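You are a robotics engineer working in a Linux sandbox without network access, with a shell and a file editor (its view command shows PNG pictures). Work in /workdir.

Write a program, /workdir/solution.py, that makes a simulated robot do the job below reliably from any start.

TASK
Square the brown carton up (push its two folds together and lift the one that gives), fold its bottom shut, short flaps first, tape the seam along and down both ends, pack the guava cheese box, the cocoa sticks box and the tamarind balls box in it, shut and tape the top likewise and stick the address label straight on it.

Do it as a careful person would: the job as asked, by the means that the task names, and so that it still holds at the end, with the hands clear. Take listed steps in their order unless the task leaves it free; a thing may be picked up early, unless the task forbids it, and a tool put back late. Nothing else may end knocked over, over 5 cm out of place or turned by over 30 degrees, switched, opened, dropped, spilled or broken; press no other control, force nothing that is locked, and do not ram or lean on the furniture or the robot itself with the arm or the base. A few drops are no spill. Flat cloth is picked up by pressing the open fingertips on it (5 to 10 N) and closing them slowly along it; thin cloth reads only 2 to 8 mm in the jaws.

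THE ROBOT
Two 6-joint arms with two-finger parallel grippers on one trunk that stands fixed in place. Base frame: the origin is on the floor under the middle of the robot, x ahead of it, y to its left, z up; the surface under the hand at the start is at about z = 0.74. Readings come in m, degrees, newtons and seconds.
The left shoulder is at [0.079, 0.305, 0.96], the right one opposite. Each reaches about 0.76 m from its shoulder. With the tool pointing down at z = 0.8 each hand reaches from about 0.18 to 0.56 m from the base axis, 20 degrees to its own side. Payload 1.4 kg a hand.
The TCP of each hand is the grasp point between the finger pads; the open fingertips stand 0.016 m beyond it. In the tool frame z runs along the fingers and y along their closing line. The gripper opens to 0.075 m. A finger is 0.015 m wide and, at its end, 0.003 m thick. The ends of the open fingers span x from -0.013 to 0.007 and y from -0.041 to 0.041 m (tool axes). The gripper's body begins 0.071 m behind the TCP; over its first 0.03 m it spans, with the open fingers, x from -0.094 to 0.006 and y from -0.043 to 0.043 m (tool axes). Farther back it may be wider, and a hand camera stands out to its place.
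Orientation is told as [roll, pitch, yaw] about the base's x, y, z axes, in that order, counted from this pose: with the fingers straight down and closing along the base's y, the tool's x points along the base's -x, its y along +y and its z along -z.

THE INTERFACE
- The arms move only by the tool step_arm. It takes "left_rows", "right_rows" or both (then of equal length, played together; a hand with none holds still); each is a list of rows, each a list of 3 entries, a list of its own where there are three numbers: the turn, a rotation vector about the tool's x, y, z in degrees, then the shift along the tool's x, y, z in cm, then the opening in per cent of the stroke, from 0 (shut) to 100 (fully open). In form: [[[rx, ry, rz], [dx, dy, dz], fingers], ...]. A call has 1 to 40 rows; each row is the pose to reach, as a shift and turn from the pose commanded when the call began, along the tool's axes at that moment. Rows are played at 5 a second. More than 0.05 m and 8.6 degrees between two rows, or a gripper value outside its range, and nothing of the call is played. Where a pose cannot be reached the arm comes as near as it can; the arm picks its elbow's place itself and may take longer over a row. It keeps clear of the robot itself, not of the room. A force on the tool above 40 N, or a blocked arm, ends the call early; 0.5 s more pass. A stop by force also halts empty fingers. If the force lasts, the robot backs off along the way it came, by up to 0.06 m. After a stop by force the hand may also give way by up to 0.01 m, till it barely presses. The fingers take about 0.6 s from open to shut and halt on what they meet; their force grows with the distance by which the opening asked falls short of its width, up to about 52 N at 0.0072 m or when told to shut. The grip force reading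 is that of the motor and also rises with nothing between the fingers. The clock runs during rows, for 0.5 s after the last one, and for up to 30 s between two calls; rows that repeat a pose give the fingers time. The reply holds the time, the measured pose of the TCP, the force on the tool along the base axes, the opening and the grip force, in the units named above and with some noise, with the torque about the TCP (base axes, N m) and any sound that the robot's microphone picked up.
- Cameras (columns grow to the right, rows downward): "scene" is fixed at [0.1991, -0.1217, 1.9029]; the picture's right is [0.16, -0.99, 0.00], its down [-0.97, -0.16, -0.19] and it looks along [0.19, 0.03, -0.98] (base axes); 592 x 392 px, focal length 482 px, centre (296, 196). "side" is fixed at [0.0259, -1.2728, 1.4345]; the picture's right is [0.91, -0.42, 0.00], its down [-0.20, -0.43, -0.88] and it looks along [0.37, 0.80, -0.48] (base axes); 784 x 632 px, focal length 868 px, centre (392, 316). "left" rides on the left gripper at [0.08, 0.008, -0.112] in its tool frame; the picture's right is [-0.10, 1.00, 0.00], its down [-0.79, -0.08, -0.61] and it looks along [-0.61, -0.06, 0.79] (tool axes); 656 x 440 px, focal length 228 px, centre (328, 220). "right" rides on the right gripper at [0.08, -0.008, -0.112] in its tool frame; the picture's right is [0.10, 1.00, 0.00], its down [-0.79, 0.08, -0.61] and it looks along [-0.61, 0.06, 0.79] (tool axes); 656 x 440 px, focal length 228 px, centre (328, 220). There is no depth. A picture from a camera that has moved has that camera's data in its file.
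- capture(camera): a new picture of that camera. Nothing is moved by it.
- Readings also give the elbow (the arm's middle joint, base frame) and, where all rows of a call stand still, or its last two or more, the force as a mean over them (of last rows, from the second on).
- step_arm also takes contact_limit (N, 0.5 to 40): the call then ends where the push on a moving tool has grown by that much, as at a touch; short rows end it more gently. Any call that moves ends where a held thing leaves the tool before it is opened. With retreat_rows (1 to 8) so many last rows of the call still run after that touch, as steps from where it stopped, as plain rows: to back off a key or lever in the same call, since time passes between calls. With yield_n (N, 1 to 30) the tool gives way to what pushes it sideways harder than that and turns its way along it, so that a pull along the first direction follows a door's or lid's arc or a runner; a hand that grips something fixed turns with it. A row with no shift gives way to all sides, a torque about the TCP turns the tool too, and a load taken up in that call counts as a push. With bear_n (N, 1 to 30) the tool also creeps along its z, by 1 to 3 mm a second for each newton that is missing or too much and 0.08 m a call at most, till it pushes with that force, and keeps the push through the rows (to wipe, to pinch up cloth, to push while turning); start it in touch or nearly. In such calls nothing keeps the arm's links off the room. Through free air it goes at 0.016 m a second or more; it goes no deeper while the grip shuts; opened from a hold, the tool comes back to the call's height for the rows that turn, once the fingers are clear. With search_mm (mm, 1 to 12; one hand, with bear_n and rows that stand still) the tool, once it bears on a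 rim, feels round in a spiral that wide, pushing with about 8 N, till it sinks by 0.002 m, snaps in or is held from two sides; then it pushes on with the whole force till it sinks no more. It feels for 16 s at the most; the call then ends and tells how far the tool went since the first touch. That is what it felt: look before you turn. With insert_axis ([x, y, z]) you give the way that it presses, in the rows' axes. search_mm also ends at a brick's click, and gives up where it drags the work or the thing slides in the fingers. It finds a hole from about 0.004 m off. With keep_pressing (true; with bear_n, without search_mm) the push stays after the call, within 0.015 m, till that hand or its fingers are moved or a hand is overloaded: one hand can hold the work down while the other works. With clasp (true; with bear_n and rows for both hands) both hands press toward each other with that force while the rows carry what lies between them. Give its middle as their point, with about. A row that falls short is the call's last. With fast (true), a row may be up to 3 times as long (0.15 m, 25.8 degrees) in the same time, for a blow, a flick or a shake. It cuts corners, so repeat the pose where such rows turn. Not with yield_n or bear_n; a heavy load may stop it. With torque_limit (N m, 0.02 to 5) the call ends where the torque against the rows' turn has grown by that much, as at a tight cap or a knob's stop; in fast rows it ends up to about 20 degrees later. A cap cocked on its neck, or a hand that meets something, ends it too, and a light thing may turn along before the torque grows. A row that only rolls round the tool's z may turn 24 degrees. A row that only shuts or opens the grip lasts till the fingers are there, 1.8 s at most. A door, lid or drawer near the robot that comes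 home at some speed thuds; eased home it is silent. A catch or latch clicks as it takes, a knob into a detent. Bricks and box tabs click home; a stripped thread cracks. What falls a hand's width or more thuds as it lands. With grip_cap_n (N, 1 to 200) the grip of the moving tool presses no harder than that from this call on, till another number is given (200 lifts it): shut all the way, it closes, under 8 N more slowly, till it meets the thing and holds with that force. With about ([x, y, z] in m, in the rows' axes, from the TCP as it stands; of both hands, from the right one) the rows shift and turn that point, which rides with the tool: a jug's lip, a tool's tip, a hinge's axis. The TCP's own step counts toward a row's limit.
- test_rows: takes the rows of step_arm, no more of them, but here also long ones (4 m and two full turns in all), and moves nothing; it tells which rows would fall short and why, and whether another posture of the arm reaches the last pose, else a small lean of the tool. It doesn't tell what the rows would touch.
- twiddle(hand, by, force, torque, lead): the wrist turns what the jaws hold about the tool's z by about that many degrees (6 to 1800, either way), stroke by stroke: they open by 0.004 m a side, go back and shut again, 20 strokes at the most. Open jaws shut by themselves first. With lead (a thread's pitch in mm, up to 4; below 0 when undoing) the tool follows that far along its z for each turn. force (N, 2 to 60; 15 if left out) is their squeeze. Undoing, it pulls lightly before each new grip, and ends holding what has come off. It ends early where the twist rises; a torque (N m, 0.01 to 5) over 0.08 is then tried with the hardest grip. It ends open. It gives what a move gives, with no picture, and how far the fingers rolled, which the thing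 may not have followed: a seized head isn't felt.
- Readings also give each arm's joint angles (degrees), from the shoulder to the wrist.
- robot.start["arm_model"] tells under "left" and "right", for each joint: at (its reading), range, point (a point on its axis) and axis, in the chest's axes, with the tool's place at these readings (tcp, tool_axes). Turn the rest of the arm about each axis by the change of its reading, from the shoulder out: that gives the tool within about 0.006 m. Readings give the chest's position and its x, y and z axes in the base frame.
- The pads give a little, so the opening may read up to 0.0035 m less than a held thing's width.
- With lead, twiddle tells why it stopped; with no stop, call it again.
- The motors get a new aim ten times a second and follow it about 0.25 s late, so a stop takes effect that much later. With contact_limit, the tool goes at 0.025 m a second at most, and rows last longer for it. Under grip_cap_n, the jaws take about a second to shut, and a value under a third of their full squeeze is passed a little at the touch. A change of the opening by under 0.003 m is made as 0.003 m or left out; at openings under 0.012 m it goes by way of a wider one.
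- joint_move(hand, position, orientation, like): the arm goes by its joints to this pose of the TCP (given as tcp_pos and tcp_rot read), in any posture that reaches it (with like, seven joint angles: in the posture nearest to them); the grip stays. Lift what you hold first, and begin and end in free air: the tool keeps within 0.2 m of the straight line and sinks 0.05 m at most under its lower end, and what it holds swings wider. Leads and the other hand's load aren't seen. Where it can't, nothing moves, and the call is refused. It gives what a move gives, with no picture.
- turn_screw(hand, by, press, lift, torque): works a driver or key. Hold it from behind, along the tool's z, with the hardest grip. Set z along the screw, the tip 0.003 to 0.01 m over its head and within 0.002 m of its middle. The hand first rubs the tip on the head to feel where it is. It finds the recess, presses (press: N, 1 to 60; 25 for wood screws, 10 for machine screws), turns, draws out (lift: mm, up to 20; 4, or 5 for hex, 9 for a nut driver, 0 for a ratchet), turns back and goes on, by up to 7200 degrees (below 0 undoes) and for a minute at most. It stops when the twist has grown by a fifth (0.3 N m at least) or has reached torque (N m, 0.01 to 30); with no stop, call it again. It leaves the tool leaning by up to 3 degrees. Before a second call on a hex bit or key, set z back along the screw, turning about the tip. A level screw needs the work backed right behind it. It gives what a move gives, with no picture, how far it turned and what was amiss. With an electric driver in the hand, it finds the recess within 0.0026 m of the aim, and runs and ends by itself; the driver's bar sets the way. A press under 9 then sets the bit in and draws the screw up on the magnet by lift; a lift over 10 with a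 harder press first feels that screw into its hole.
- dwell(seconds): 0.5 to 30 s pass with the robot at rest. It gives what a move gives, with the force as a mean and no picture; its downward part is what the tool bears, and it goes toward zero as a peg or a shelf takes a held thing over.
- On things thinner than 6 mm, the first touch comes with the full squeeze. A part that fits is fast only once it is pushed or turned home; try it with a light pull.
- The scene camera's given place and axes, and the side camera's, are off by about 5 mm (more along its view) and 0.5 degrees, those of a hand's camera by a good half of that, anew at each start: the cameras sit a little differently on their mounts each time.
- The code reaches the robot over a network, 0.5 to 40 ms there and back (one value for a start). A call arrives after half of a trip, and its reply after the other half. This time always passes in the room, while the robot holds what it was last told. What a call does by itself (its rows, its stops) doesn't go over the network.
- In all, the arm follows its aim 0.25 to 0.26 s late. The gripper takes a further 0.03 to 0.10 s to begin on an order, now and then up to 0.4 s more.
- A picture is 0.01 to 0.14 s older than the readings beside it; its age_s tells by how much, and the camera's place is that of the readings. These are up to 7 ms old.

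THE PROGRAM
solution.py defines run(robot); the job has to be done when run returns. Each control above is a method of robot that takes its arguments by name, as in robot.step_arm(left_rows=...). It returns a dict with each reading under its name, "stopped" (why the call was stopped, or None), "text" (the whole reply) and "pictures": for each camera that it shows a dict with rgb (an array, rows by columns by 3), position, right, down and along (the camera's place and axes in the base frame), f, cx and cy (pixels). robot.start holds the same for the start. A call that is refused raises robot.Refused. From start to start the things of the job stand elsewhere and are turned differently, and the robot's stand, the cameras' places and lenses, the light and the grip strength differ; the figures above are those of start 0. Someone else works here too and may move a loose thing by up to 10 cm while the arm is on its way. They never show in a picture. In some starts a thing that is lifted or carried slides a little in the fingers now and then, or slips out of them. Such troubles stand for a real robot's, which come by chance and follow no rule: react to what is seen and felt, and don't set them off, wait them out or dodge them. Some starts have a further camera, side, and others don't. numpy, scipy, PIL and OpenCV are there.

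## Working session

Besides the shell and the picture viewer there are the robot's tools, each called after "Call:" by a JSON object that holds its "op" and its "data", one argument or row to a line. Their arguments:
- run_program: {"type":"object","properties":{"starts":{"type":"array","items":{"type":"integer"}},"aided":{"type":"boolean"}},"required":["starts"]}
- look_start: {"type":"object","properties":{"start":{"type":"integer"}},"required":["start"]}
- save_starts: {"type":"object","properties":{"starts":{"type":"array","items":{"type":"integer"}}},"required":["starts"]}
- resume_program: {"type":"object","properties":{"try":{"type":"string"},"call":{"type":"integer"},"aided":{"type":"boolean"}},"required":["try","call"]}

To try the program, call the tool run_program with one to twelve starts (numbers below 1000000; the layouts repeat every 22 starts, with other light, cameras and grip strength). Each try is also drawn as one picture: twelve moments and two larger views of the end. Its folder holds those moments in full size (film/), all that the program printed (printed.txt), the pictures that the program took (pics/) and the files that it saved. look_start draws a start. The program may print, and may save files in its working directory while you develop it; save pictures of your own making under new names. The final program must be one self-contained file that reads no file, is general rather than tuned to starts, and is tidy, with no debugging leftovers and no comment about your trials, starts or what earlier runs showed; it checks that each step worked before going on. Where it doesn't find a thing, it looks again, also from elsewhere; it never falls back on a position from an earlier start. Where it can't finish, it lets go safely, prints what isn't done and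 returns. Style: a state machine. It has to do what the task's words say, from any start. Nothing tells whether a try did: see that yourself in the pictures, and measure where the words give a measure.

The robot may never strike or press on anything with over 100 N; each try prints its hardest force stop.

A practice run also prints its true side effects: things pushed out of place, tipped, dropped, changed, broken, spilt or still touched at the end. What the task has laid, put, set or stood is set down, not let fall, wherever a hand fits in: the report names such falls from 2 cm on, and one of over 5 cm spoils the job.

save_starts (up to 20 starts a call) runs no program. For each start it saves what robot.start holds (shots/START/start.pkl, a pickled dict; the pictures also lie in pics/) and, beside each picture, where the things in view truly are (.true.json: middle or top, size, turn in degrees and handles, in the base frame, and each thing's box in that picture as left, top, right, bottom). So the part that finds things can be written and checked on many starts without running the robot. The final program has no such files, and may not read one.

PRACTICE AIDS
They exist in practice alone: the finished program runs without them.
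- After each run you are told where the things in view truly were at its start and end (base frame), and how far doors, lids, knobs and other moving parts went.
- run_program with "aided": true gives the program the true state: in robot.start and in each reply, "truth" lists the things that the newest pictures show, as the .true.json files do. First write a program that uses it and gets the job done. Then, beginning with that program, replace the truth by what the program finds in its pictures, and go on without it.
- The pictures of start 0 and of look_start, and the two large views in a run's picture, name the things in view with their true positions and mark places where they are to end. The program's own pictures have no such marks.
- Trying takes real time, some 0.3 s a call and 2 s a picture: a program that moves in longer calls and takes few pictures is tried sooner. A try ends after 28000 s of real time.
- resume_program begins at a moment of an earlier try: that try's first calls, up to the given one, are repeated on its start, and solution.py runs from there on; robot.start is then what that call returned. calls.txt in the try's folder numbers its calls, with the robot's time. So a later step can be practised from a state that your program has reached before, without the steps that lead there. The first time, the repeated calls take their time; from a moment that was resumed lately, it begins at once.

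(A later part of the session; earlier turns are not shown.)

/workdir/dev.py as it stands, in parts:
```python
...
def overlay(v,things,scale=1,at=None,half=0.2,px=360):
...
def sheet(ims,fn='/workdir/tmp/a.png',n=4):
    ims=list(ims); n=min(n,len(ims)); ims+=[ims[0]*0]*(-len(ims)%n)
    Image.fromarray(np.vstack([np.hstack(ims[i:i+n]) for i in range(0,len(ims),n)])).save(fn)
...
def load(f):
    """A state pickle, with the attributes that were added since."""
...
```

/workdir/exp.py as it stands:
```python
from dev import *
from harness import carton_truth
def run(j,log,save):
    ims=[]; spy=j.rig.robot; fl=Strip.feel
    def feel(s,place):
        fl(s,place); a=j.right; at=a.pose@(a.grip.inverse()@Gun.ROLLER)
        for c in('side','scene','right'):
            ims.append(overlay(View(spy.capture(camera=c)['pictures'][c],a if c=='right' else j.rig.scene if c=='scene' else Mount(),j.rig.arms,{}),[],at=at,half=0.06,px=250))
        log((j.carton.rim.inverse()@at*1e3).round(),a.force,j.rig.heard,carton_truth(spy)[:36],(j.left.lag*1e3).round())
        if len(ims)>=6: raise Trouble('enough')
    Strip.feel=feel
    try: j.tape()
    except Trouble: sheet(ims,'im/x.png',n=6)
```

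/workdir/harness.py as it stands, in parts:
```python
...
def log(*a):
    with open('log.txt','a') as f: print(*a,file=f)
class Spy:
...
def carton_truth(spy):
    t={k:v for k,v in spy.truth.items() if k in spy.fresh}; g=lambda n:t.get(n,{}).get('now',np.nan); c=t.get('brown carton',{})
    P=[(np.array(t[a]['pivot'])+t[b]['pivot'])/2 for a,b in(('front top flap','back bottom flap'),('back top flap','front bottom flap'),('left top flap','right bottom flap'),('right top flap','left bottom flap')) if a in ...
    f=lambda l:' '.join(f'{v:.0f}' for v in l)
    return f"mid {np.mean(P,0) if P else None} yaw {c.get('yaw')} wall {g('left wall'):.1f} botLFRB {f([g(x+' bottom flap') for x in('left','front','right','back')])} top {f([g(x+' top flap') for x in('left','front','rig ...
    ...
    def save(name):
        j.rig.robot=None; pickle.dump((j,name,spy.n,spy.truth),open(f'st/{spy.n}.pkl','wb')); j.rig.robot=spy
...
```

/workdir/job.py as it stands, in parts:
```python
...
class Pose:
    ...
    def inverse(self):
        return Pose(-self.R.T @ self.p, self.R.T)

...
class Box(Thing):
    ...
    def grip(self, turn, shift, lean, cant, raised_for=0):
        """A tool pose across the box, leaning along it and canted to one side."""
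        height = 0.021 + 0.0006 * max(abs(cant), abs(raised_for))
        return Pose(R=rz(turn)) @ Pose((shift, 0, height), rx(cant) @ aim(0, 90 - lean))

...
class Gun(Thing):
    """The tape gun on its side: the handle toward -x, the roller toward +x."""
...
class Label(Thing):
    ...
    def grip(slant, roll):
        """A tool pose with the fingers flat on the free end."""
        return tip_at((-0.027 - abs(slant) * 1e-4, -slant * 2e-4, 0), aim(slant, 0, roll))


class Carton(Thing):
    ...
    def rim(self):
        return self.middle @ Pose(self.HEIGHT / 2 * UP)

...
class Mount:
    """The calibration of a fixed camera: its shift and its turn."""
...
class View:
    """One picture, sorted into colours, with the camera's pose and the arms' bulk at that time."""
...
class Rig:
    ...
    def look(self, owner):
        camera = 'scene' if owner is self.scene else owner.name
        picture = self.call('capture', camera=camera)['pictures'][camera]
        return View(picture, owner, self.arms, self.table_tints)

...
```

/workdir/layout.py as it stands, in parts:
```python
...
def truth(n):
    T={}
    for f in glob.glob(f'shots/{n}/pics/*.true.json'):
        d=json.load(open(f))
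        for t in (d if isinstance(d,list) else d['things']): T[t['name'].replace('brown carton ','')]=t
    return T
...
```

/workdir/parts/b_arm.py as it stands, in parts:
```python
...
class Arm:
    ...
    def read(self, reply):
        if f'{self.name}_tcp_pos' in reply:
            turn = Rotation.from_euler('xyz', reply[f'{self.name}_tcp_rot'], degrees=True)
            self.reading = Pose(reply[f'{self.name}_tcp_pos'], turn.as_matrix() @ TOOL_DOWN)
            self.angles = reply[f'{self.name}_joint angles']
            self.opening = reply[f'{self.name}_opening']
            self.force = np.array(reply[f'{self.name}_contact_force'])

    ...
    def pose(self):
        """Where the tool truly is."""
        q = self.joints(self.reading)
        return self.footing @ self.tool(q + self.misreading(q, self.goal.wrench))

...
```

View /workdir/runs/111_start17/im/x.png

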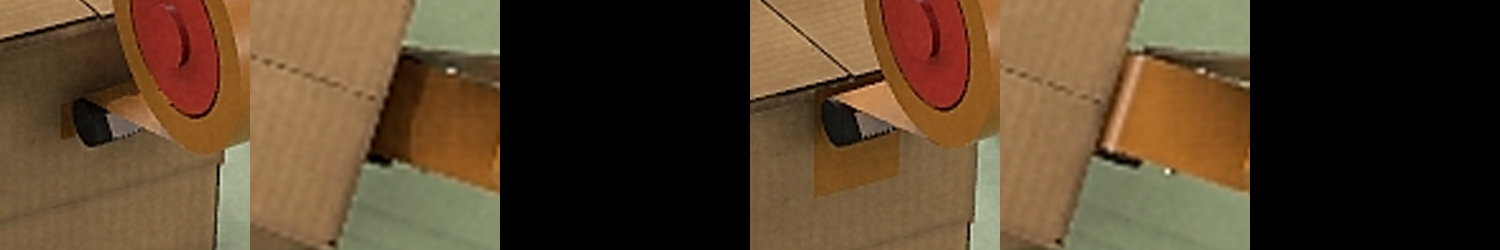

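```bash
cd /workdir; grep -n "" runs/108_start17/log.txt | sed -n '/tape the bottom/,$p' | cut -c1-230 | head -30; ls runs/108_start17; sed -n 255,275p runs/108_start17/calls.txt | cut -c1-220; sed -n 1,20p harness.py; sed -n 26,200p harness.py
```

```text
34:[233] t=395 tape the bottom
35:  [237] tape   0.84 [ 0.305 -0.511] 16.5 | [ 0.305 -0.51  17.   ]
36:  [247] brown  0.83 [ 0.425 -0.115] -83.7 | mid [ 0.422 -0.111  0.861] yaw -83.0 wall 88.6 botLFRB 88 51 87 43 top 0 nan -0 nan
37:  [268] roll [-0.  3.  0.] 0 of 3 open 0.0217
38:   TROUBLE: the tape did not take ['tape:2057', 'roll:55', 'roll:1531']
39:  [272] peek trouble mid [ 0.421 -0.111  0.862] yaw -83.0 wall 89.0 botLFRB 90 90 90 90 top 0 1 nan -0 l err [ 2.  2. -8.] F [ 1. -0. 20.] r err [-2. -2. -7.] F [-0.  0. -4.]
40:While trying to tape the bottom: the tape did not take.
41:[286] t=485 tape the bottom
42:  [290] tape   0.85 [ 0.318 -0.505] 17.8 | [ 0.317 -0.502 17.   ]
43:  [300] brown  0.81 [ 0.425 -0.113] -83.2 | mid [ 0.42  -0.11   0.861] yaw -82.0 wall 89.2 botLFRB 87 52 87 52 top 0 nan -0 nan
44:   [314]  heard: snap, rip
45:  [321] roll [-1.  5.  0.] 5 of 3 open 0.0220
46:  [352] roll [-1.  5.  0.] 3 of 6 open 0.0220
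47:   TROUBLE: the tape did not take ['tape:2059', 'roll:55', 'roll:1531']
48:  [356] peek trouble mid [ 0.421 -0.109  0.861] yaw -83.0 wall 89.4 botLFRB 90 90 90 90 top 0 0 nan nan l err [ 1.  0. -8.] F [ 1. -1. 20.] r err [-0. -0. -0.] F [ 1.  1. -3.]
49:While trying to tape the bottom: the tape did not take.
50:   [361]  heard: snap
51:[370] t=607 tape the bottom
52:  [374] tape   0.82 [ 0.328 -0.504] 18.2 | [ 0.328 -0.502 19.   ]
53:  [384] brown  0.78 [ 0.426 -0.112] -83.4 | mid [ 0.421 -0.109  0.861] yaw -83.0 wall 89.4 botLFRB 90 90 90 90 top 0 nan -0 nan
54:  [397] roll [-0.  0.  0.] 3 of 3 open 0.0220
55:  [413] roll [-0.  0.  0.] 6 of 6 open 0.0220
56:   [437]  heard: snap, rip
57:  [450] roll [-0.  0.  0.] 10 of 6 open 0.0220
58:   [453]  left hand out of reach, approached as far as the arm can: row 11 (row 11: the arm would meet the other arm; short by 0.015 m and 3.0 degrees)
59:   TROUBLE: left hand out of reach, approached as far as the arm can: row 11 (row 11: the arm would meet the other arm; short by 0.015 m and 3.0 degrees) ['tape:2065', 'brace:1318', 'travel:1061', 'move:1028', 'stepwise:62', 'm
60:  [457] peek trouble mid [ 0.421 -0.109  0.862] yaw -83.0 wall 89.4 botLFRB 90 90 90 90 top 0 1 nan 1 l err [0. 0. 0.] F [-0.  0.  2.] r err [0. 0. 1.] F [ 0. -0. -2.]
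61:While trying to tape the bottom: left hand out of reach, approached as far as the arm can: row 11 (row 11: the arm would meet the other arm; short by 0.015 m and 3.0 degrees).
62:   [459]  right hand out of reach, approached as far as the arm can: row 2 (row 2: the arm would meet the other arm; short by 0.008 m and 0.0 degrees)
63:While drawing the right hand back: right hand out of reach, approached as far as the arm can: row 2 (row 2: the arm would meet the other arm; short by 0.008 m and 0.0 degrees).
calls.txt
film
film.png
im
log.txt
pics
printed.txt
solution.py
st
255 434.2 s step_arm
256 435.1 s step_arm
257 436.0 s step_arm
258 436.9 s step_arm
259 437.8 s step_arm
260 439.2 s step_arm
261 441.7 s step_arm
262 442.6 s step_arm
263 443.5 s step_arm
264 444.4 s step_arm
265 445.5 s step_arm
266 446.4 s step_arm
267 447.3 s step_arm
268 448.8 s step_arm
269 448.8 s capture
270 449.0 s capture
271 449.0 s capture
272 449.0 s capture
273 452.1 s step_arm
274 456.2 s step_arm
275 457.1 s step_arm
"""Dev wrapper: runs job.STATES with logging, overlays, pickles and resume."""
import os,sys,glob,pickle,traceback,time,json
from dev import *
CFG=json.load(open('/workdir/cfg.json'))
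def log(*a):
    with open('log.txt','a') as f: print(*a,file=f)
class Spy:
    def __init__(s,robot): s.r=robot; s.start=robot.start; s.Refused=robot.Refused; s.n=0; s.t=robot.start['time']; s.truth={}; s.fresh=set()
    def __getattr__(s,name):
        def f(**kw):
            try: r=getattr(s.r,name)(**kw)
            except s.Refused as e: log('   REFUSED',name,e); raise
            s.n+=1; s.t=r.get('time',s.t)
            if name!='capture': s.fresh=set()
            else:
                for t in r.get('truth') or []: k=t['name'].replace('brown carton ',''); s.truth[k]=t; s.fresh.add(k)
            h=[l for l in r['text'].splitlines() if l.startswith('heard')]
            if r.get('stopped') or h not in ([],['heard: rip']) or 'out of reach' in r['text']: log(f'   [{s.n}]',r.get('stopped') or '',*h,*[l[:200] for l in r['text'].splitlines() if 'out of reach' in l])
            return r
        return f
def instrument(spy):
    os.makedirs('im',exist_ok=True); os.makedirs('st',exist_ok=True)
    locate=World.locate
    def loc(w,thing,views,*a,**k):
        before=thing.x.copy()
        if len(views)<=3 or thing is w.boxes[-1]: pickle.dump((w,thing,views,spy.truth),open(f'im/{spy.n:04d}.pkl','wb'))
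        ok=locate(w,thing,views,*a,**k)
        if len(views)>3 and ok: return ok
        tr=''
        if thing is w.carton: tr=carton_truth(spy)
        elif thing in true_xy(spy.truth,w): tr=true_xy(spy.truth,w)[thing]
        ag=outline_match(w.evidence(thing,views))
        if len(views)>1 or not ok: log(f'  [{spy.n}] {thing.name[:5]} {"" if ok else "LOST"} {ag:.2f}',thing.x[:2],f'{thing.x[2]:.1f}','|',tr)
        if 1<len(views)<=3: sheet([overlay(v,[thing],at=thing.blocks().mean((0,1)),half=0.22 if thing in(w.carton,w.gun) else 0.12,px=300) for v in views],f'im/{spy.n:04d}.png')
        return ok
    World.locate=loc; fs=World.fit_shape
    def fit_shape(w,views):
        r=fs(w,views); log(f'      shape {outline_match(w.evidence(w.carton,views)):.2f}',w.carton.x[:2],' '.join(f'{v:.0f}' for v in w.carton.x[2:])); return r
    World.fit_shape=fit_shape
    def peek(j,tag='',cams=('side','scene')):
        ims=[]
        for c in cams:
            if c in spy.start['pictures'] or c!='side' or getattr(j,'has_side',0):
                p=spy.capture(camera=c)['pictures'][c]; v=View(p,{'left':j.left,'right':j.right}.get(c) or Mount(),j.rig.arms,{})
                ims.append(overlay(v,[],at=j.carton.middle.p+(0,0,0.03),half=0.24,px=300))
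        sheet(ims,f'im/{spy.n:04d}p.png')
        log(f'  [{spy.n}] peek {tag}',carton_truth(spy),*[f'{a.name[0]} err {((a.pose@TIP-a.goal@TIP)*1e3).round()} F {a.force.round()}' for a in j.rig.arms])
    Job.peek=peek; job.log=log; rl=Strip.roll
    def roll(s,st,rips):
        try: rl(s,st,rips)
        finally: log(f'  [{spy.n}] roll',(s.offset*1e3).round(),s.rig.heard.count('rip'),'of',rips,f'open {s.arm.opening:.4f}')
    Strip.roll=roll
    mt=Rig.move_together
    def stepwise(rig,ways,*a,**k):
        t=next(t for t in traceback.extract_stack()[::-1] if t.filename.endswith(('job.py','exp.py')) and t.name!='move'); n=len(next(iter(ways.values())))
        every=CFG.get('step',{}).get(t.name)
        if not every: return mt(rig,ways,*a,**k)
        for i in range(0,n,every):
            mt(rig,{arm:w[i:i+every] for arm,w in ways.items()},*a,**k); spy.job.peek(f'{t.name}:{t.lineno}/{min(i+every,n)}',CFG.get('cams',['side']))
    Rig.move_together=stepwise
def run(robot):
    spy=Spy(robot); instrument(spy); k=0
    if robot.start['time']>0:
        j,k,spy.n,spy.truth=load(CFG['resume']); j.rig.robot=spy
        k=[n for n,*_ in job.STATES].index(CFG.get('state') or k)
    else: j=Job(spy); j.has_side='side' in robot.start['pictures']
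    fails=0; rounds=0; spy.job=j
    def save(name):
        j.rig.robot=None; pickle.dump((j,name,spy.n,spy.truth),open(f'st/{spy.n}.pkl','wb')); j.rig.robot=spy
    if CFG.get('exp'):
        import exp
        try: exp.run(j,log,save)
        except Exception: log(traceback.format_exc()[-600:])
        return save('survey the table')
    class Stop(Exception): pass
    def wrap(name,f):
        def step(j):
            nonlocal fails
            save(name)
            if name==CFG.get('stop'): raise Stop
            log(f'[{spy.n}] t={spy.t:.0f} {name}')
            try: f(j)
            except Moved as e: log('   again:',e); raise
            except Trouble as e:
                log('   TROUBLE:',e,[f'{t.name}:{t.lineno}' for t in traceback.extract_tb(e.__traceback__)[1:]]); fails+=1; j.peek('trouble',('side','scene','left','right'))
                if fails>CFG.get('fails',0): raise Stop
                raise
            if f is Job.survey: log('   ',errs(spy.truth,j.world))
        return name,step
    job.STATES[:]=[wrap(*s) for s in job.STATES]; job.print=log; t0=time.time()
    try: j.run(k)
    except Stop: pass
    except Exception: log(traceback.format_exc())
    log(f'[{spy.n}] t={spy.t:.0f} end, real {time.time()-t0:.0f} cpu {time.process_time():.0f}')
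```

```bash
cd /workdir; sed -n 247,256p runs/108_start17/calls.txt; sed -n 1,40p runs/111_start17/calls.txt | tail -20; cat > exp.py <<'E'
from dev import *
from harness import carton_truth
def run(j,log,save):
    ims=[]; spy=j.rig.robot; a=j.right
    for arm in j.rig.arms: arm.read(spy.start)
    a.grip=Gun.GRIP; a.load=j.gun
    at=a.pose@(a.grip.inverse()@Gun.ROLLER)
    for c in('side','scene'):
        v=View(spy.capture(camera=c)['pictures'][c],a if c=='right' else j.rig.scene if c=='scene' else Mount(),j.rig.arms,{})
        ims+=[overlay(v,[],at=at,half=h,px=350) for h in (0.06,0.2)]
    log((j.carton.rim.inverse()@at*1e3).round(),a.force,carton_truth(spy)[:36],spy.truth['red tape gun'])
    sheet(ims,'im/x.png',n=4)
E
```

```text
247 421.4 s capture
248 423.3 s step_arm
249 424.2 s step_arm
250 425.6 s step_arm
251 429.5 s step_arm
252 430.6 s step_arm
253 432.3 s step_arm
254 433.3 s step_arm
255 434.2 s step_arm
256 435.1 s step_arm
21 37.1 s capture
22 40.3 s step_arm
23 40.3 s capture
24 45.3 s step_arm
25 45.3 s capture
26 51.5 s step_arm
27 54.8 s step_arm
28 54.8 s capture
29 56.8 s step_arm
30 56.8 s capture
31 59.2 s step_arm
32 59.2 s capture
33 60.9 s step_arm
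34 61.0 s capture
35 63.1 s step_arm
36 63.1 s capture
37 67.2 s step_arm
38 67.3 s capture
39 69.2 s step_arm
40 69.2 s capture
```

Call:
{"op": "resume_program", "data": {
  "try": "108_start17",
  "call": 263,
  "aided": true
}}

```text
start 17: the program ran to its end; ended at 444 s after 2 calls; force stops 0; side effects: parcel back bottom is still touched; parcel front bottom is still touched; parcel gun is still touched; picture: runs/112_start17/film.png
truly, at the start (base frame, m): brown carton middle [0.389, -0.111, 0.742], turned -64.0 degrees; guava cheese box middle [0.254, 0.234, 0.756], turned -88.0 degrees; brown carton inside top [0.349, -0.131, 0.813], turned -64.0 degrees; cocoa sticks box middle [0.453, 0.109, 0.758], turned -4.0 degrees; tamarind balls box middle [0.217, 0.085, 0.759], turned 129.0 degrees; address label middle [0.396, 0.215, 0.815], turned -75.0 degrees; brown carton front bottom flap middle [0.311, -0.149, 0.742], turned to 0.0 degrees (shut 90.0, open 0.0); brown carton left bottom flap middle [0.3, -0.116, 0.748], turned to 0.0 degrees (shut 90.0, open 0.0); brown carton left wall middle [0.374, -0.08, 0.748], turned to 2.0 degrees (shut 90.0, open 0.0); brown carton back bottom flap middle [0.372, -0.275, 0.751], turned to 0.0 degrees (shut 90.0, open 0.0); brown carton back wall middle [0.45, -0.237, 0.751], turned to 178.0 degrees (shut 90.0, open 0.0); brown carton right bottom flap middle [0.391, -0.305, 0.744], turned to -0.0 degrees (shut 90.0, open 0.0); brown carton front top flap middle [0.467, -0.074, 0.742], turned to 0.0 degrees (shut 90.0, open 0.0); brown carton right wall middle [0.465, -0.269, 0.744], turned to 2.0 degrees (shut 90.0, open 0.0); brown carton left top flap middle [0.448, -0.044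, 0.748], turned to 0.0 degrees (shut 90.0, open 0.0); brown carton back top flap middle [0.528, -0.2, 0.751], turned to 0.0 degrees (shut 90.0, open 0.0)
truly, at the end (base frame, m): brown carton middle [0.35, -0.118, 0.862], turned -83.0 degrees; guava cheese box middle [0.254, 0.234, 0.756], turned -88.0 degrees; brown carton inside top [0.421, -0.108, 0.907], turned -83.0 degrees; cocoa sticks box middle [0.322, 0.342, 0.758], turned -29.0 degrees; tamarind balls box middle [0.217, 0.085, 0.759], turned 129.0 degrees; address label middle [0.396, 0.215, 0.815], turned -75.0 degrees; brown carton left bottom flap middle [0.412, -0.039, 0.908], turned to 90.0 degrees (shut 90.0, open 0.0); brown carton left wall middle [0.408, -0.004, 0.861], turned to 89.0 degrees (shut 90.0, open 0.0); red tape gun middle [0.462, -0.308, 0.995], turned 47.0 degrees; brown carton front bottom flap middle [0.385, -0.113, 0.913], turned to 90.3 degrees (shut 90.0, open 0.0); brown carton back bottom flap middle [0.457, -0.106, 0.913], turned to 90.3 degrees (shut 90.0, open 0.0); brown carton back wall middle [0.493, -0.102, 0.862], turned to 91.0 degrees (shut 90.0, open 0.0); brown carton left top flap middle [0.408, -0.005, 0.779], turned to 0.0 degrees (shut 90.0, open 0.0); brown carton right bottom flap middle [0.431, -0.18, 0.91], turned to 90.0 degrees (shut 90.0, open 0.0); brown carton front top flap middle [0.351, -0.118, 0.776], turned to 1.5 degrees (shut 90.0, open 0.0); brown carton back top flap middle [0.493, -0.103, 0.776], turned to -0.2 degrees (shut 90.0, open 0.0)
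truly, parts that move: brown carton front bottom flap turns from 90 (shut) to 0 (open) degrees: 0 at the start, 0 to 90.3 on the way, 90.3 at the end; brown carton left bottom flap turns from 90 (shut) to 0 (open) degrees: 0 at the start, 0 to 90 on the way, 90 at the end; brown carton left wall turns from 90 (shut) to 0 (open) degrees: 2 at the start, 2 to 89 on the way, 89 at the end; brown carton back bottom flap turns from 90 (shut) to 0 (open) degrees: 0 at the start, 0 to 90.3 on the way, 90.3 at the end; brown carton back wall turns from 90 (shut) to 0 (open) degrees: 178 at the start, 91 to 178 on the way, 91 at the end; brown carton right bottom flap turns from 90 (shut) to 0 (open) degrees: -0 at the start, -0 to 90 on the way, 90 at the end; brown carton front top flap turns from 90 (shut) to 0 (open) degrees: 0 at the start, 0 to 1.6 on the way, 1.5 at the end; brown carton right wall turns from 90 (shut) to 0 (open) degrees: 2 at the start, 2 to 88.6 on the way, 88.6 at the end
```

```bash
cd /workdir; cat runs/112_start17/log.txt | cut -c1-600
```

```text
[113.  -7. -43.] [ 1.5 -5.9 -8.2] mid [ 0.421 -0.11   0.863] yaw -83.0 {'name': 'red tape gun', 'centre': [0.462, -0.308, 0.995], 'size': [0.307, 0.125, 0.058], 'yaw': 47.0, 'tilt': 104, 'foot_top_z': [0.83, 1.161], 'handles': [[0.438, -0.314, 1.087]]}
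```

View /workdir/runs/112_start17/im/x.png

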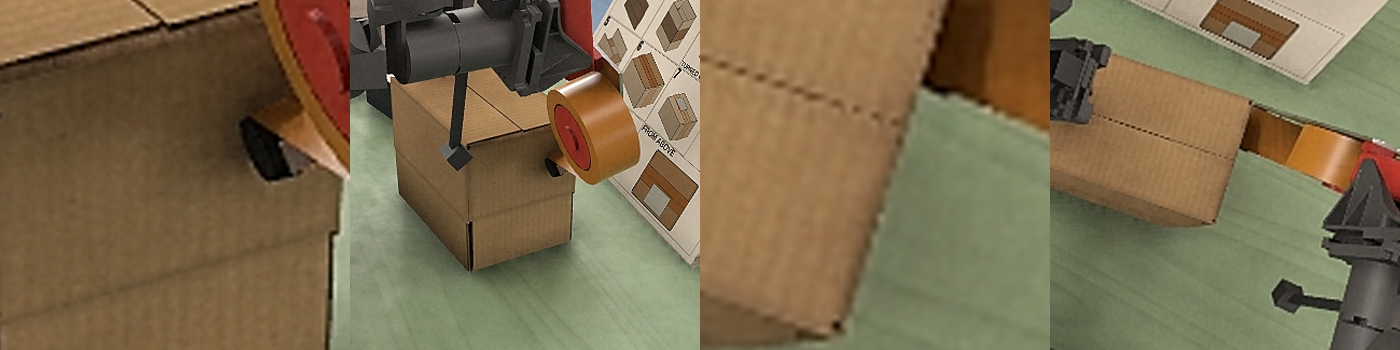

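```bash
cd /workdir; sed -n 1,55p parts/c_things.py; cat parts/e_world.py
```

```text
# ------------------------------------------------------------------------------ the things

class Thing:
    """A thing on the table, made of cuboids. x begins with its place and yaw."""

    period, thinnest = 180, 0.01

    def __init__(self, name, colours, parts=None):
        self.name, self.colours, self.parts = name, colours, parts
        self.x = np.zeros(3)
        self.sigma = np.array([0.03, 0.03, 15.0])
        self.on_table = self.handled = False
        self.home = None

    @property
    def pose(self):
        return Pose((self.x[0], self.x[1], TABLE), rz(self.x[2]))

    def put(self, pose):
        self.x[:3] = *pose.p[:2], pose.yaw

    def shape(self):
        return self.parts

    def blocks(self):
        return self.pose @ self.shape()

    def bulk(self):
        """The cuboids that the arms keep clear of."""
        return self.blocks()


class Box(Thing):
    HANG = 0.036

    def __init__(self, name, colours, size, weight=0.0):
        length, width, height = self.size = size
        self.weight, self.jaws = weight, width + 0.022
        self.balls = np.vstack([beads(((height - length) / 2, y, height / 2), ((length - height) / 2, y, height / 2),
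                                      height / 2, 4) for y in ((height - width) / 2, (width - height) / 2)])
        corners = block((-length / 2, -width / 2, 0), (length / 2, width / 2, height))
        super().__init__(name, colours, corners[None])

    def grip(self, turn, shift, lean, cant, raised_for=0):
        """A tool pose across the box, leaning along it and canted to one side."""
        height = 0.021 + 0.0006 * max(abs(cant), abs(raised_for))
        return Pose(R=rz(turn)) @ Pose((shift, 0, height), rx(cant) @ aim(0, 90 - lean))

    def end_grip(self, turn):
        """A tool pose at one end, such that the other end hangs down when the tool is upright."""
        reach, height = self.size[0] - 0.02, self.size[2] - 0.014
        lean = math.degrees((self.HANG - height) / reach)
        return Pose(R=rz(turn)) @ tip_at((self.size[0] / 2 - reach, 0, height), aim(0, 90 - lean))


# ------------------------------------------------------------------------------ the world

class World:
    """What is known of the table and of the things on it."""

    def __init__(self):
        self.carton, self.gun, self.label = Carton(), Gun(), Label()
        self.feeder = Box('label feeder', {'grey': 1, 'white': 0.8, 'blue': 0.8}, (0.108, 0.116, 0.073))
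        self.boxes = [Box('guava cheese box', {'pink': 1, 'red': 0.8, 'white': 0}, (0.095, 0.048, 0.032), 1.7),
                      Box('cocoa sticks box', {'orange': 1, 'card': 0.5, 'white': 0}, (0.11, 0.044, 0.036), 1.2),
                      Box('tamarind balls box', {'green': 1, 'white': 0}, (0.075, 0.05, 0.038), 0.9)]
        self.things = [self.carton, self.gun, self.feeder, *self.boxes]
        self.top = None
        self.leaflet = block((0.58, -0.7, TABLE), (0.9, 0.1, TABLE + 0.3))

    def obstacles(self, but=(), floor=TABLE, also=()):
        """The table, the robot's own stand, the leaflet and the things, with some that are thought of."""
        fixtures = [block((0.1, -1, 0.5), (1.3, 0.6, floor)), block((-0.2, -0.43, 0.83), (0.17, 0.43, 0.9)),
                    self.leaflet]
        things = [thing for thing in self.things + [self.label] if thing.on_table and thing not in but]
        return Solids(np.concatenate([fixtures] + [thing.bulk() for thing in (*things, *also)]))

    def depth_on_top(self, points):
        """How far points lie inside the table top's edges."""
        return (self.top.half[0] - np.abs(points @ self.top.axes[0].T - self.top.origin[0]))[..., :2].min(-1)

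    def find_table(self, views):
        """Find the table's top, and the leaflet that leans back from its foot on it."""
        spots = grid((0.55, -0.2), 0.5, 0.75, 0.005).reshape(201, -1, 3)
        def seen(colour):
            return np.array([look_up(view.shows(colour) * (1 - view.robot), view.project(spots)[0])
                             * (norm(spots - view.pose.p) < 2.2 * (view.pose.p[2] - TABLE))
                             for view in views])
        green = seen('table').any(0)
        (x, y), size, yaw = cv2.minAreaRect(spots[largest_patch(green)][:, :2].astype(np.float32))
        half = np.r_[size, 0.01] / 2
        self.top = Solids([Pose((x, y, TABLE), rz(yaw)) @ block(-half, half)])
        sheet = spots[largest_patch(seen('white').any(0) & ~green & (self.depth_on_top(spots) > 0))]
        yaw = max(range(-40, 41), key=lambda a: ((sheet - sheet.mean(0)) @ rz(a))[:, 0].min())
        local = sheet @ rz(yaw)
        foot = local[local[:, 0] < local[:, 0].min() + 0.03]
        self.leaflet = (Pose(rz(yaw) @ (foot[:, 0].min(), 0, TABLE), rz(yaw) @ ry(15))
                        @ block((0, foot[:, 1].min() - 0.01, 0), (0.15, foot[:, 1].max() + 0.01, 0.31)))

    def evidence(self, thing, views):
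        beneath = self.feeder if thing is self.label else None
        others = [other for other in self.things if other.on_table and other not in (thing, beneath)]
        return {(thing, view): view.evidence(thing, others) for view in views}

    def locate(self, thing, views):
        """Fit a thing to the pictures: at its last place, near it, or else anywhere on the table.

        A thing that someone else has moved belongs where they have put it.
        """
        evidence, before = self.evidence(thing, views), thing.x.copy()
        spots = grid((0.48, -0.2), 0.32, 0.6, 0.01)
        spots = spots[self.depth_on_top(spots) > 0.02]
        spots = spots[Solids([self.leaflet]).gaps(np.c_[spots + 0.02 * UP, 0 * spots[:, 0]]) > 0.01]
        searches = [(grid(before, 0, 0, 1), before[2:3]),
                    (grid(before, 0.04, 0.04, 0.005), before[2] + np.arange(-16, 17, 4)),
                    (spots, np.arange(0, thing.period, 7.5))]
        best, to_beat = before, 0.4
        for spots, yaws in searches if thing.on_table else searches[2:]:
            if to_beat < 0.85:
                search(thing, evidence, spots, yaws)
                fit({thing: thing.x.copy()}, evidence, (12, 8, 6, 4, 3, 3, 2, 2))
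                if is_there(thing, evidence) and outline_match(evidence) >= to_beat:
                    best, to_beat = thing.x.copy(), outline_match(evidence) + 0.08
        thing.x = best
        thing.x[2] = nearest(best[2], before[2], thing.period)
        if best is before:
            return False
        if thing.home is not None and not thing.handled:
            thing.home += best - before
        thing.on_table, thing.handled = True, False
        return True

    def shows_packed(self, box, view):
        """Whether a picture shows a box through the open carton's mouth."""
        mouth = view.draw(self.carton.rim @ block((-0.09, -0.06, 0.07), (0.09, 0.06, 0.07))[None])[0]
        hues = [name for name in COLOURS if box.colours.get('green' if name == 'table' else name, 0) > 0.7]
        pixel = norm(view.pose.p - self.carton.middle.p) / view.focal
        patch = cv2.morphologyEx(mouth * (1 - view.robot) * sum(map(view.shows, hues)), cv2.MORPH_OPEN,
                                 np.ones((round(0.012 / pixel),) * 2))
        return patch.sum() * pixel ** 2 > 0.025 ** 2

    def fit_shape(self, views):
        """Fit the angles of the carton's walls and flaps, too; this takes views from several sides."""
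        carton = self.carton
        carton.sigma[3:] = 3
        fit({carton: carton.x.copy()}, self.evidence(carton, views), (8, 6, 4, 3, 3, 2, 2))
        carton.sigma[3:] = 0

    def locate_label(self, views):
        """The label lies in the middle of the feeder's front edge; find which edge that is."""
        evidence = self.evidence(self.label, views)
        sides = [self.feeder.pose.turned(rz(90 * k)) @ Pose((-0.043, 0, 0)) for k in range(4)]
        points = inner_points(self.label)
        self.label.put(sides[agreement(evidence, np.array([side @ points for side in sides])).mean(1).argmax()])
        self.feeder.x[2] = self.label.x[2]
        fit({self.label: self.label.x.copy()}, evidence, (8, 6, 4, 3, 2, 2))
        self.label.on_table = agreement(evidence, self.label.pose @ points[None]).mean() > 0.3
        return self.label.on_table

    def orient_flat_carton(self, views):
        """Its outline is the same both ways round; the dark slits between the flaps are not."""
        def darkness(turn):
            line = np.array([(-0.035, y, 0.01) for y in (-0.11, -0.09, -0.07, 0.07, 0.09, 0.11)])
            across = line[:, None] + np.linspace(-0.012, 0.012, 17)[:, None] * (1, 0, 0)
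            total = 0
            for view in views:
                pixels = view.project(self.carton.pose.turned(rz(turn)) @ across)[0]
                shade = look_up(view.rgb[..., 0].astype(np.float32), pixels)
                shade = shade[look_up(view.shows('card'), pixels).mean(1) > 0.75]
                total += (1 - shade.min(1) / np.median(shade, 1)).sum()
            return total

        self.carton.x[2] = nearest(self.carton.x[2] + max((0, 180), key=darkness), -90, 360)

    def calibrate(self, views, things, reaches, extra_terms):
        """Fit the things, the arms and the cameras to the pictures, all at once."""
        priors = {view.owner: 0 * view.owner.x for view in views}
        priors.update({thing: thing.x.copy() for thing in things})
        evidence = {}
        for thing in things:
            evidence.update(self.evidence(thing, views))
        fit(priors, evidence, reaches, extra_terms)
        for view in views:
            view.mask_robot()


def largest_patch(mask):
    count, labels, stats, _ = cv2.connectedComponentsWithStats(
        cv2.morphologyEx(mask.astype(np.uint8), cv2.MORPH_OPEN, np.ones((2, 2))))
    if count < 2:
        raise Trouble('the table is not in view')
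    return labels == 1 + stats[1:, cv2.CC_STAT_AREA].argmax()
```

```bash
cd /workdir; cat parts/d_vision.py
```

```text
# ------------------------------------------------------------------------------ vision

# Tints as log(red / green) and log(blue / green), counted from the table's own.
TINTS = {'table': [(0, 0), (-0.02, -0.1)],
         'card': [(0.36, -0.12), (0.31, -0.04), (0.42, -0.28)],
         'orange': [(0.55, -0.55), (0.62, -1.0), (0.7, -1.6)],
         'pink': [(0.45, 0.25), (0.68, 0.29), (0.95, 0.36)],
         'red': [(0.95, 0.12), (1.4, 0.05)],
         'green': [(-0.17, -0.06), (-0.3, -0.22), (-0.55, -0.4)],
         'grey': [(0.12, 0.24), (0.19, 0.17)],
         'blue': [(-0.15, 0.5)]}
COLOURS = list(TINTS) + ['white']
FINGERTIPS = np.array([(0.005, -0.0394, 0.016), (0.005, 0.0394, 0.016)])


class Mount:
    """The calibration of a fixed camera: its shift and its turn."""

    def __init__(self):
        self.x = np.zeros(6)
        self.sigma = np.array([0.005, 0.005, 0.01, 0.5, 0.5, 0.5])


class View:
    """One picture, sorted into colours, with the camera's pose and the arms' bulk at that time."""

    def __init__(self, picture, owner, arms, table_tints):
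        self.rgb, self.owner = np.asarray(picture['rgb']), owner
        self.size = self.rgb.shape[:2]
        self.focal, self.centre = picture['f'], np.array([picture['cx'], picture['cy']]) - 0.5
        axes = np.column_stack([picture['right'], picture['down'], picture['along']])
        self.told = Pose(picture['position'], Rotation.from_matrix(axes).as_matrix())
        self.postures = {arm: (arm.joints(arm.footing.inverse() @ arm.pose) - arm.x[:6], arm.opening)
                         for arm in arms}
        if owner in arms:
            self.told = owner.reading.inverse() @ self.told
        self.colour = self.sort_colours(table_tints.setdefault(owner, []))
        self.robot = None
        self.mask_robot()

    @property
    def mount(self):
        return self.told @ Pose(self.owner.x[-6:-3], rotation(self.owner.x[-3:]))

    @property
    def pose(self):
        if self.owner not in self.postures:
            return self.mount
        arm = self.owner
        return arm.footing @ arm.tool(self.postures[arm][0] + arm.x[:6]) @ self.mount

    def project(self, points, pose=None):
        """The pixels of points, and their depths."""
        local = (pose or self.pose).inverse() @ points
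        depth = local[..., 2]
        return self.centre + self.focal * local[..., :2] / np.maximum(depth, 0.01)[..., None], depth

    def on_table(self, pixels):
        """Where the rays of pixels meet the table's plane."""
        pose = self.pose
        rays = np.c_[(pixels - self.centre) / self.focal, np.ones(len(pixels))] @ pose.R.T
        return pose.p + rays * (TABLE - pose.p[2]) / np.minimum(rays[:, 2:], -1e-3)

    def sort_colours(self, known_tints):
        logs = np.log(cv2.GaussianBlur(self.rgb.astype(np.float32), (0, 0), 0.7) + 4)
        tint = logs[..., [0, 2, 1]] - logs[..., 1:2] * (1, 1, 0)
        rows, columns = np.mgrid[:self.size[0]:4, :self.size[1]:4].reshape(2, -1)
        sample, spots = tint[rows, columns], self.on_table(np.c_[columns, rows])
        green = ((np.abs(spots[:, :2] - (0.45, -0.2)) < (0.14, 0.45)).all(1)
                 & (sample[:, 0] < 0.01) & (sample[:, :2].sum(1) < -0.18))
        if green.sum() > 150:
            known_tints.append(np.median(sample[green], 0))
        if not known_tints:
            return np.full(self.size, COLOURS.index('blue'))
        tint -= np.median(known_tints, 0)
        kinds = [(k, shade) for k, shades in enumerate(TINTS.values()) for shade in shades]
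        distances = [(tint[..., 0] - u) ** 2 + 0.6 * (tint[..., 1] - v) ** 2 for _, (u, v) in kinds]
        colour = np.array([k for k, _ in kinds])[np.argmin(distances, 0)]
        colour[(colour == COLOURS.index('grey')) & (tint[..., 2] > 0.05)] = COLOURS.index('white')
        colour[(colour == COLOURS.index('table')) & (tint[..., 2] < -1.15)] = COLOURS.index('grey')
        return colour.astype(np.uint8)

    def shows(self, colour):
        return (self.colour == COLOURS.index(colour)).astype(np.uint8)

    def mask_robot(self):
        self.robot = np.zeros(self.size, np.uint8)
        for arm, (q, opening) in self.postures.items():
            balls = arm.balls(q + arm.x[:6], opening)
            for pixel, depth, radius in zip(*self.project(balls[:, :3]), balls[:, 3]):
                if depth > radius + 0.03:
                    slant = math.hypot(self.focal, norm(pixel - self.centre))
                    cv2.circle(self.robot, pixel.round().astype(int).tolist(),
                               int(slant * (radius + 0.004) / depth) + 2, 1, -1)

    def draw(self, blocks):
        """The blocks' silhouette, and the edges of their outlines as pairs of corner numbers."""
        mask, edges = np.zeros(self.size, np.uint8), []
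        for k, (pixels, depths) in enumerate(zip(*self.project(blocks))):
            if depths.min() > 0.02:
                hull = cv2.convexHull(pixels.astype(np.float32), returnPoints=False).ravel()
                cv2.fillConvexPoly(mask, (pixels[hull] * 16).round().astype(np.int32), 1, shift=4)
                edges += zip(8 * k + hull, 8 * k + np.roll(hull, -1))
        return mask, np.array(edges, int).reshape(-1, 2)

    def evidence(self, thing, others):
        """Per pixel: 1 in the thing's colours, -1 in others, 0 where something may hide it."""
        weights = np.array([thing.colours.get(name, -1) for name in COLOURS], np.float32)
        hidden = self.robot.copy()
        for other in others:
            hidden |= cv2.dilate(self.draw(other.bulk())[0], np.ones((3, 3)))
        return weights[self.colour] * (1 - hidden)

    def outline(self, thing):
        """Pixels round a thing's silhouette, as a function that follows the thing, and their normals."""
        mask, edges = self.draw(thing.blocks())
        corners = self.project(thing.blocks().reshape(-1, 3))[0]
        counts = np.minimum(norm(corners[edges[:, 1]] - corners[edges[:, 0]]) / 3, 25).astype(int)
        first, last = np.repeat(edges, counts, 0).T
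        share = np.concatenate([[]] + [(np.arange(n) + 0.5) / n for n in counts])[:, None]
        outward = unit(corners[last] - corners[first])[:, ::-1] * (1, -1)

        def samples():
            points = thing.blocks().reshape(-1, 3)
            return self.project(points[first] * (1 - share) + points[last] * share)[0]

        outer = look_up(mask, samples() + 2 * outward) == 0
        return lambda: samples()[outer], outward[outer]

    def outline_term(self, thing, evidence, reach):
        """Match the thing's outline to colour steps within reach; gives the misfit's function."""
        samples, outward = self.outline(thing)
        pixels = samples()
        steps = np.arange(-reach - 3, reach + 3) + 0.5
        profile = look_up(evidence, pixels[:, None] + steps[:, None] * outward[:, None])
        windows = np.lib.stride_tricks.sliding_window_view(profile, 6, axis=1)
        contrast = windows @ np.repeat([1 / 6, -1 / 6], 3)
        offsets = np.arange(-reach, reach + 1)
        best = (contrast - 0.15 * np.abs(offsets) / reach).argmax(1)
        each = np.arange(len(best))
        found = pixels + outward * (offsets[best] + windows[each, best].sum(1) / 2)[:, None]
        good = contrast[each, best] > 0.65
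        if good.sum() < 4:
            return None
        return lambda: ((samples() - found) * outward).sum(1)[good]


def look_up(image, pixels):
    """Interpolate an image at a row or at rows of pixels; 0 outside of it."""
    if not pixels.size:
        return np.zeros(pixels.shape[:-1])
    rows = pixels.astype(np.float32).reshape(-1, *pixels.shape[-2:])
    return cv2.remap(image, rows, None, cv2.INTER_LINEAR).reshape(pixels.shape[:-1])


def improve(priors, terms, tolerance):
    """One robust Gauss-Newton step on the x of all that priors names.

    Each term is a function that gives misfits in pixels, with what it depends on.
    """
    slots = [(item, k) for item in priors for k in np.flatnonzero(item.sigma)]
    normal = np.eye(len(slots))
    slope = np.array([(item.x[k] - priors[item][k]) / item.sigma[k] for item, k in slots])
    for function, depends in terms:
        misfit = function()
        jacobian = np.zeros((len(misfit), len(slots)))
        for column, (item, k) in enumerate(slots):
            if item in depends:
                item.x[k] += 1e-3 * item.sigma[k]
                jacobian[:, column] = (function() - misfit) / 1e-3
                item.x[k] -= 1e-3 * item.sigma[k]
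        weighted = jacobian.T / (tolerance + misfit ** 2 / tolerance) ** 2
        normal += weighted @ jacobian
        slope += weighted @ misfit
    for (item, k), step in zip(slots, np.linalg.solve(normal, slope)):
        item.x[k] -= step * item.sigma[k]


def fit(priors, evidence, reaches, extra_terms=()):
    """Fit outlines from coarse to fine; evidence holds an image for each (thing, view)."""
    for reach in reaches:
        terms = [(view.outline_term(thing, image, reach), (thing, view.owner))
                 for (thing, view), image in evidence.items()]
        improve(priors, [term for term in terms if term[0]] + list(extra_terms), reach / 2.5)


def inner_points(thing, count=90):
    """Points spread through the thing, in its own frame."""
    random, parts = np.random.default_rng(0), thing.shape()
    edges = parts[:, [4, 2, 1]] - parts[:, :1]
    volumes = norm(edges).prod(1)
    chosen = random.choice(len(parts), count, p=volumes / volumes.sum())
    return parts[chosen, 0] + np.einsum('ni,nij->nj', random.random((count, 3)), edges[chosen])


def agreement(evidence, points):
    """How well each point of some rows of points lies in the thing's colours, from -1 to 1."""
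    total, seen = 0, 0
    for (_, view), image in evidence.items():
        pixels, depths = view.project(points)
        values = look_up(image, pixels) * (depths > 0.03)
        total, seen = total + values, seen + np.abs(values)
    return total / np.maximum(seen, 1)


def outline_match(evidence, slack=3):
    """The share of the outline in view that has the thing's colours inside and others outside."""
    matches, seen = 0, 10
    for (thing, view), image in evidence.items():
        samples, outward = view.outline(thing)
        inside, outside = (look_up(image, samples() + step * outward) for step in (-slack, slack))
        matches += ((inside > 0.4) & (outside < -0.4)).sum()
        seen += (np.abs(inside * outside) > 0.16).sum()
    return matches / seen


def is_there(thing, evidence):
    """Whether the pictures speak for the thing's place, and less against it."""
    votes = agreement(evidence, thing.pose @ inner_points(thing)[None])
    return (votes > 0.2).mean() > max(0.25, 1.2 * (votes < -0.2).mean())


def is_gone(thing, evidence):
    return (agreement(evidence, thing.pose @ inner_points(thing)[None]) < -0.2).mean() > 0.4


def search(thing, evidence, spots, yaws):
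    """Put the thing at the spot and the yaw that agree best with the pictures."""
    points = inner_points(thing)
    scores = np.array([agreement(evidence, spots[:, None] + points @ rz(yaw).T).mean(1) for yaw in yaws])
    k, spot = np.unravel_index(scores.argmax(), scores.shape)
    thing.put(Pose(spots[spot], rz(yaws[k])))


def grid(centre, half_x, half_y, step):
    """Spots on the table round a centre."""
    x, y = np.mgrid[-half_x:half_x + 1e-6:step, -half_y:half_y + 1e-6:step].reshape(2, -1)
    return np.c_[x + centre[0], y + centre[1], np.full(len(x), TABLE)]


def fingertip_term(views):
    """Ties a hand's camera to the open fingers, whose tips stand still in all of its pictures."""
    view = views[0]
    shade = np.median([other.rgb[..., 1] for other in views], 0).astype(np.float32)
    patch = np.dstack(np.meshgrid(np.arange(-20, 20, 0.25), np.arange(-16, 32, 0.25)))
    tips = []
    for expected in view.project(FINGERTIPS, view.told)[0]:
        values = look_up(shade, expected + patch)
        dark, light = np.percentile(values, 4), np.median(values[:80])
        if dark > 0.75 * light:
            raise Trouble(f'the {view.owner.name} camera does not show the fingers')
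        finger = (expected + patch)[largest_patch(values < (dark + light) / 2)]
        top = finger[:, 1].min()
        tips.append((finger[finger[:, 1] < top + 2, 0].mean(), top))
    return lambda: np.tile((view.project(FINGERTIPS, view.mount)[0] - tips).ravel(), 10), (view.owner,)
```

```bash
cd /workdir; sed -n 234,247p runs/108_start17/calls.txt | tr '\n' ';'; cat > exp.py <<'E'
from dev import *
import pickle
from harness import carton_truth
def run(j,log,save):
    spy=j.rig.robot; a=j.right
    for arm in j.rig.arms: arm.read(spy.start)
    a.grip=Gun.GRIP; a.load=j.gun; j.gun.on_table=False
    views=[j.rig.look(o) for o in (j.rig.scene,a,j.left)]
    j.rig.robot=None; pickle.dump((j,views,spy.truth),open('held.pkl','wb')); j.rig.robot=spy
    from PIL import Image
    Image.fromarray(views[1].rgb).save('im/x.png')
E
cat > _t.py <<'E'
from dev import *
w,th,views,tr=load('runs/108_start17/im/0247.pkl'); print(tr['red tape gun'])
w,th,views,tr=load('runs/111_start17/im/0247.pkl'); print(tr['red tape gun'])
E
python3 _t.py; cat dev.py
```

```text
234 402.0 s step_arm;235 406.4 s step_arm;236 406.4 s capture;237 406.4 s capture;238 407.7 s step_arm;239 408.6 s step_arm;240 410.3 s step_arm;241 411.6 s step_arm;242 413.2 s step_arm;243 419.1 s step_arm;244 420.2 s step_arm;245 421.4 s step_arm;246 421.4 s capture;247 421.4 s capture;import sys,glob,pickle,os,time; sys.path.insert(0,'/workdir')
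import job
from job import *
from PIL import Image
np.set_printoptions(suppress=True,linewidth=220,precision=3)
def overlay(v,things,scale=1,at=None,half=0.2,px=360):
    im=v.rgb.copy(); off=np.zeros(2)
    if at is not None:
        c,d=v.project(np.array(at,float)); r=min(v.focal*half/max(d,0.05),300); scale=px/(2*r); off=c-r
        im=cv2.warpAffine(im,np.c_[np.eye(2)*scale,-off*scale],(px,px),flags=cv2.INTER_CUBIC)
    for t in things:
        B=t.blocks() if hasattr(t,'blocks') else t; m=np.zeros(im.shape[:2],np.uint8)
        for p,d in zip(*v.project(B)):
            if d.min()>0.02: cv2.fillConvexPoly(m,cv2.convexHull((((p-off)*scale)*16).astype(np.int32)),1,shift=4)
        cv2.drawContours(im,cv2.findContours(m,cv2.RETR_LIST,cv2.CHAIN_APPROX_NONE)[0],-1,(0,255,255),1)
    return im
def sheet(ims,fn='/workdir/tmp/a.png',n=4):
    ims=list(ims); n=min(n,len(ims)); ims+=[ims[0]*0]*(-len(ims)%n)
    Image.fromarray(np.vstack([np.hstack(ims[i:i+n]) for i in range(0,len(ims),n)])).save(fn)
def true_xy(T,w):
    out={}
    for th,k in[(w.gun,'red tape gun'),(w.label,'address label'),(w.carton,'brown carton')]+[(b,b.name) for b in w.boxes]:
        if k in T:
            t=T[k]; P=Pose(t['centre'],rz(t['yaw']))
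            if th is w.carton: P=P@Pose((0.07,0,0))
            if th is w.label: P=P.turned(rz(90))
            out[th]=np.r_[P.p[:2],P.yaw]
    return out
def errs(T,w):
    return ' '.join(f"{th.name[:4]}({(th.x[0]-x[0])*1e3:.0f},{(th.x[1]-x[1])*1e3:.0f},{nearest(th.x[2]-x[2],0,180 if th in w.boxes else 360):.1f})" for th,x in true_xy(T,w).items())
def compliance(a,P,at=TIP):
    return np.array([(a.order(P.pressing(f,at))@at-a.order(P.pressing(-f,at))@at)/2*1e3 for f in np.eye(3)]).T
def plan_map(j,S=420):
    w=j.world; im=np.full((int(S*0.85),int(S*1.3),3),255,np.uint8)
    uv=lambda p:np.c_[(0.5-p[:,1])*S,(0.85-p[:,0])*S].astype(np.int32)
    def d(B,c):
        for b in B: cv2.polylines(im,[cv2.convexHull(uv(np.asarray(b)))],True,c,1)
    t=w.top; d([(block(-t.half[0],t.half[0])+t.origin[0])@t.axes[0]],(0,160,0)); d([w.leaflet],(0,0,0)); d(j.zones or [],(200,200,255)); d([block((-0.2,-0.42,0.84),(0.15,0.42,0.89))],(120,120,120))
    for th,c in zip(w.things+[w.label],((150,90,30),(255,0,0),(60,60,60),(255,100,160),(255,140,0),(0,160,0),(0,0,255))):
        if th.on_table: d(th.bulk(),c)
    return im
def load(f):
    """A state pickle, with the attributes that were added since."""
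    j,*rest=pickle.load(open(f,'rb'))
    class R: start=pickle.load(open('/workdir/shots/0/start.pkl','rb'))
    n=Job(R)
    for a,b in zip(*[[k,k.rig,k.world,k.label,*k.rig.arms,*k.world.things] for k in(j,n)]):
        for key,v in vars(b).items(): vars(a).setdefault(key,v)
    if j.gun.home is None: j.gun.home=j.gun.pose
    if isinstance(j.gun.home,Pose): j.gun.home=np.r_[j.gun.home.p[:2],j.gun.home.yaw]
    return j,*rest
def classes(v):
    v=copy.copy(v); v.rgb=(np.array([(120,170,110),(170,120,60),(255,140,0),(255,130,170),(220,0,0),(0,110,0),(90,90,90),(0,0,255),(255,255,255)])[v.colour]*(1-0.6*v.robot[...,None])).astype(np.uint8); return v
def show(items,half=0.12,px=250,n=6):
    """items: 'run_start:call'; pictures and colour classes with the thing as it is fitted now"""
    ims=[]
    for it in items:
        r,c=it.split(':'); w,t,views,T=pickle.load(open(f'/workdir/runs/{r.replace("_","_start")}/im/{int(c):04d}.pkl','rb')); ok=w.locate(t,views)
        print(it,t.name,ok,t.x[:3],[round(outline_match(w.evidence(t,[v])),2) for v in views])
        ims+=[overlay(u,[t],at=t.blocks().mean((0,1)),half=half,px=px) for v in views for u in(v,classes(v))]
    sheet(ims,n=n)
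def st(run,name,k=0):
    """The job at the k-th entry of a state; run as '108_16'."""
    d='/workdir/runs/'+run.replace('_','_start'); n=re.findall(r'\[(\d+)\] t=\d+ '+name,open(d+'/log.txt').read())[k]; print(run,name,n,end=': '); return load(f'{d}/st/{n}.pkl')[0]Traceback (most recent call last):
  File "/workdir/_t.py", line 2, in <module>
    w,th,views,tr=load('runs/108_start17/im/0247.pkl'); print(tr['red tape gun'])
                  ~~~~^^^^^^^^^^^^^^^^^^^^^^^^^^^^^^^^
  File "/workdir/dev.py", line 47, in load
    for a,b in zip(*[[k,k.rig,k.world,k.label,*k.rig.arms,*k.world.things] for k in(j,n)]):
                        ^^^^^
AttributeError: 'World' object has no attribute 'rig'
```

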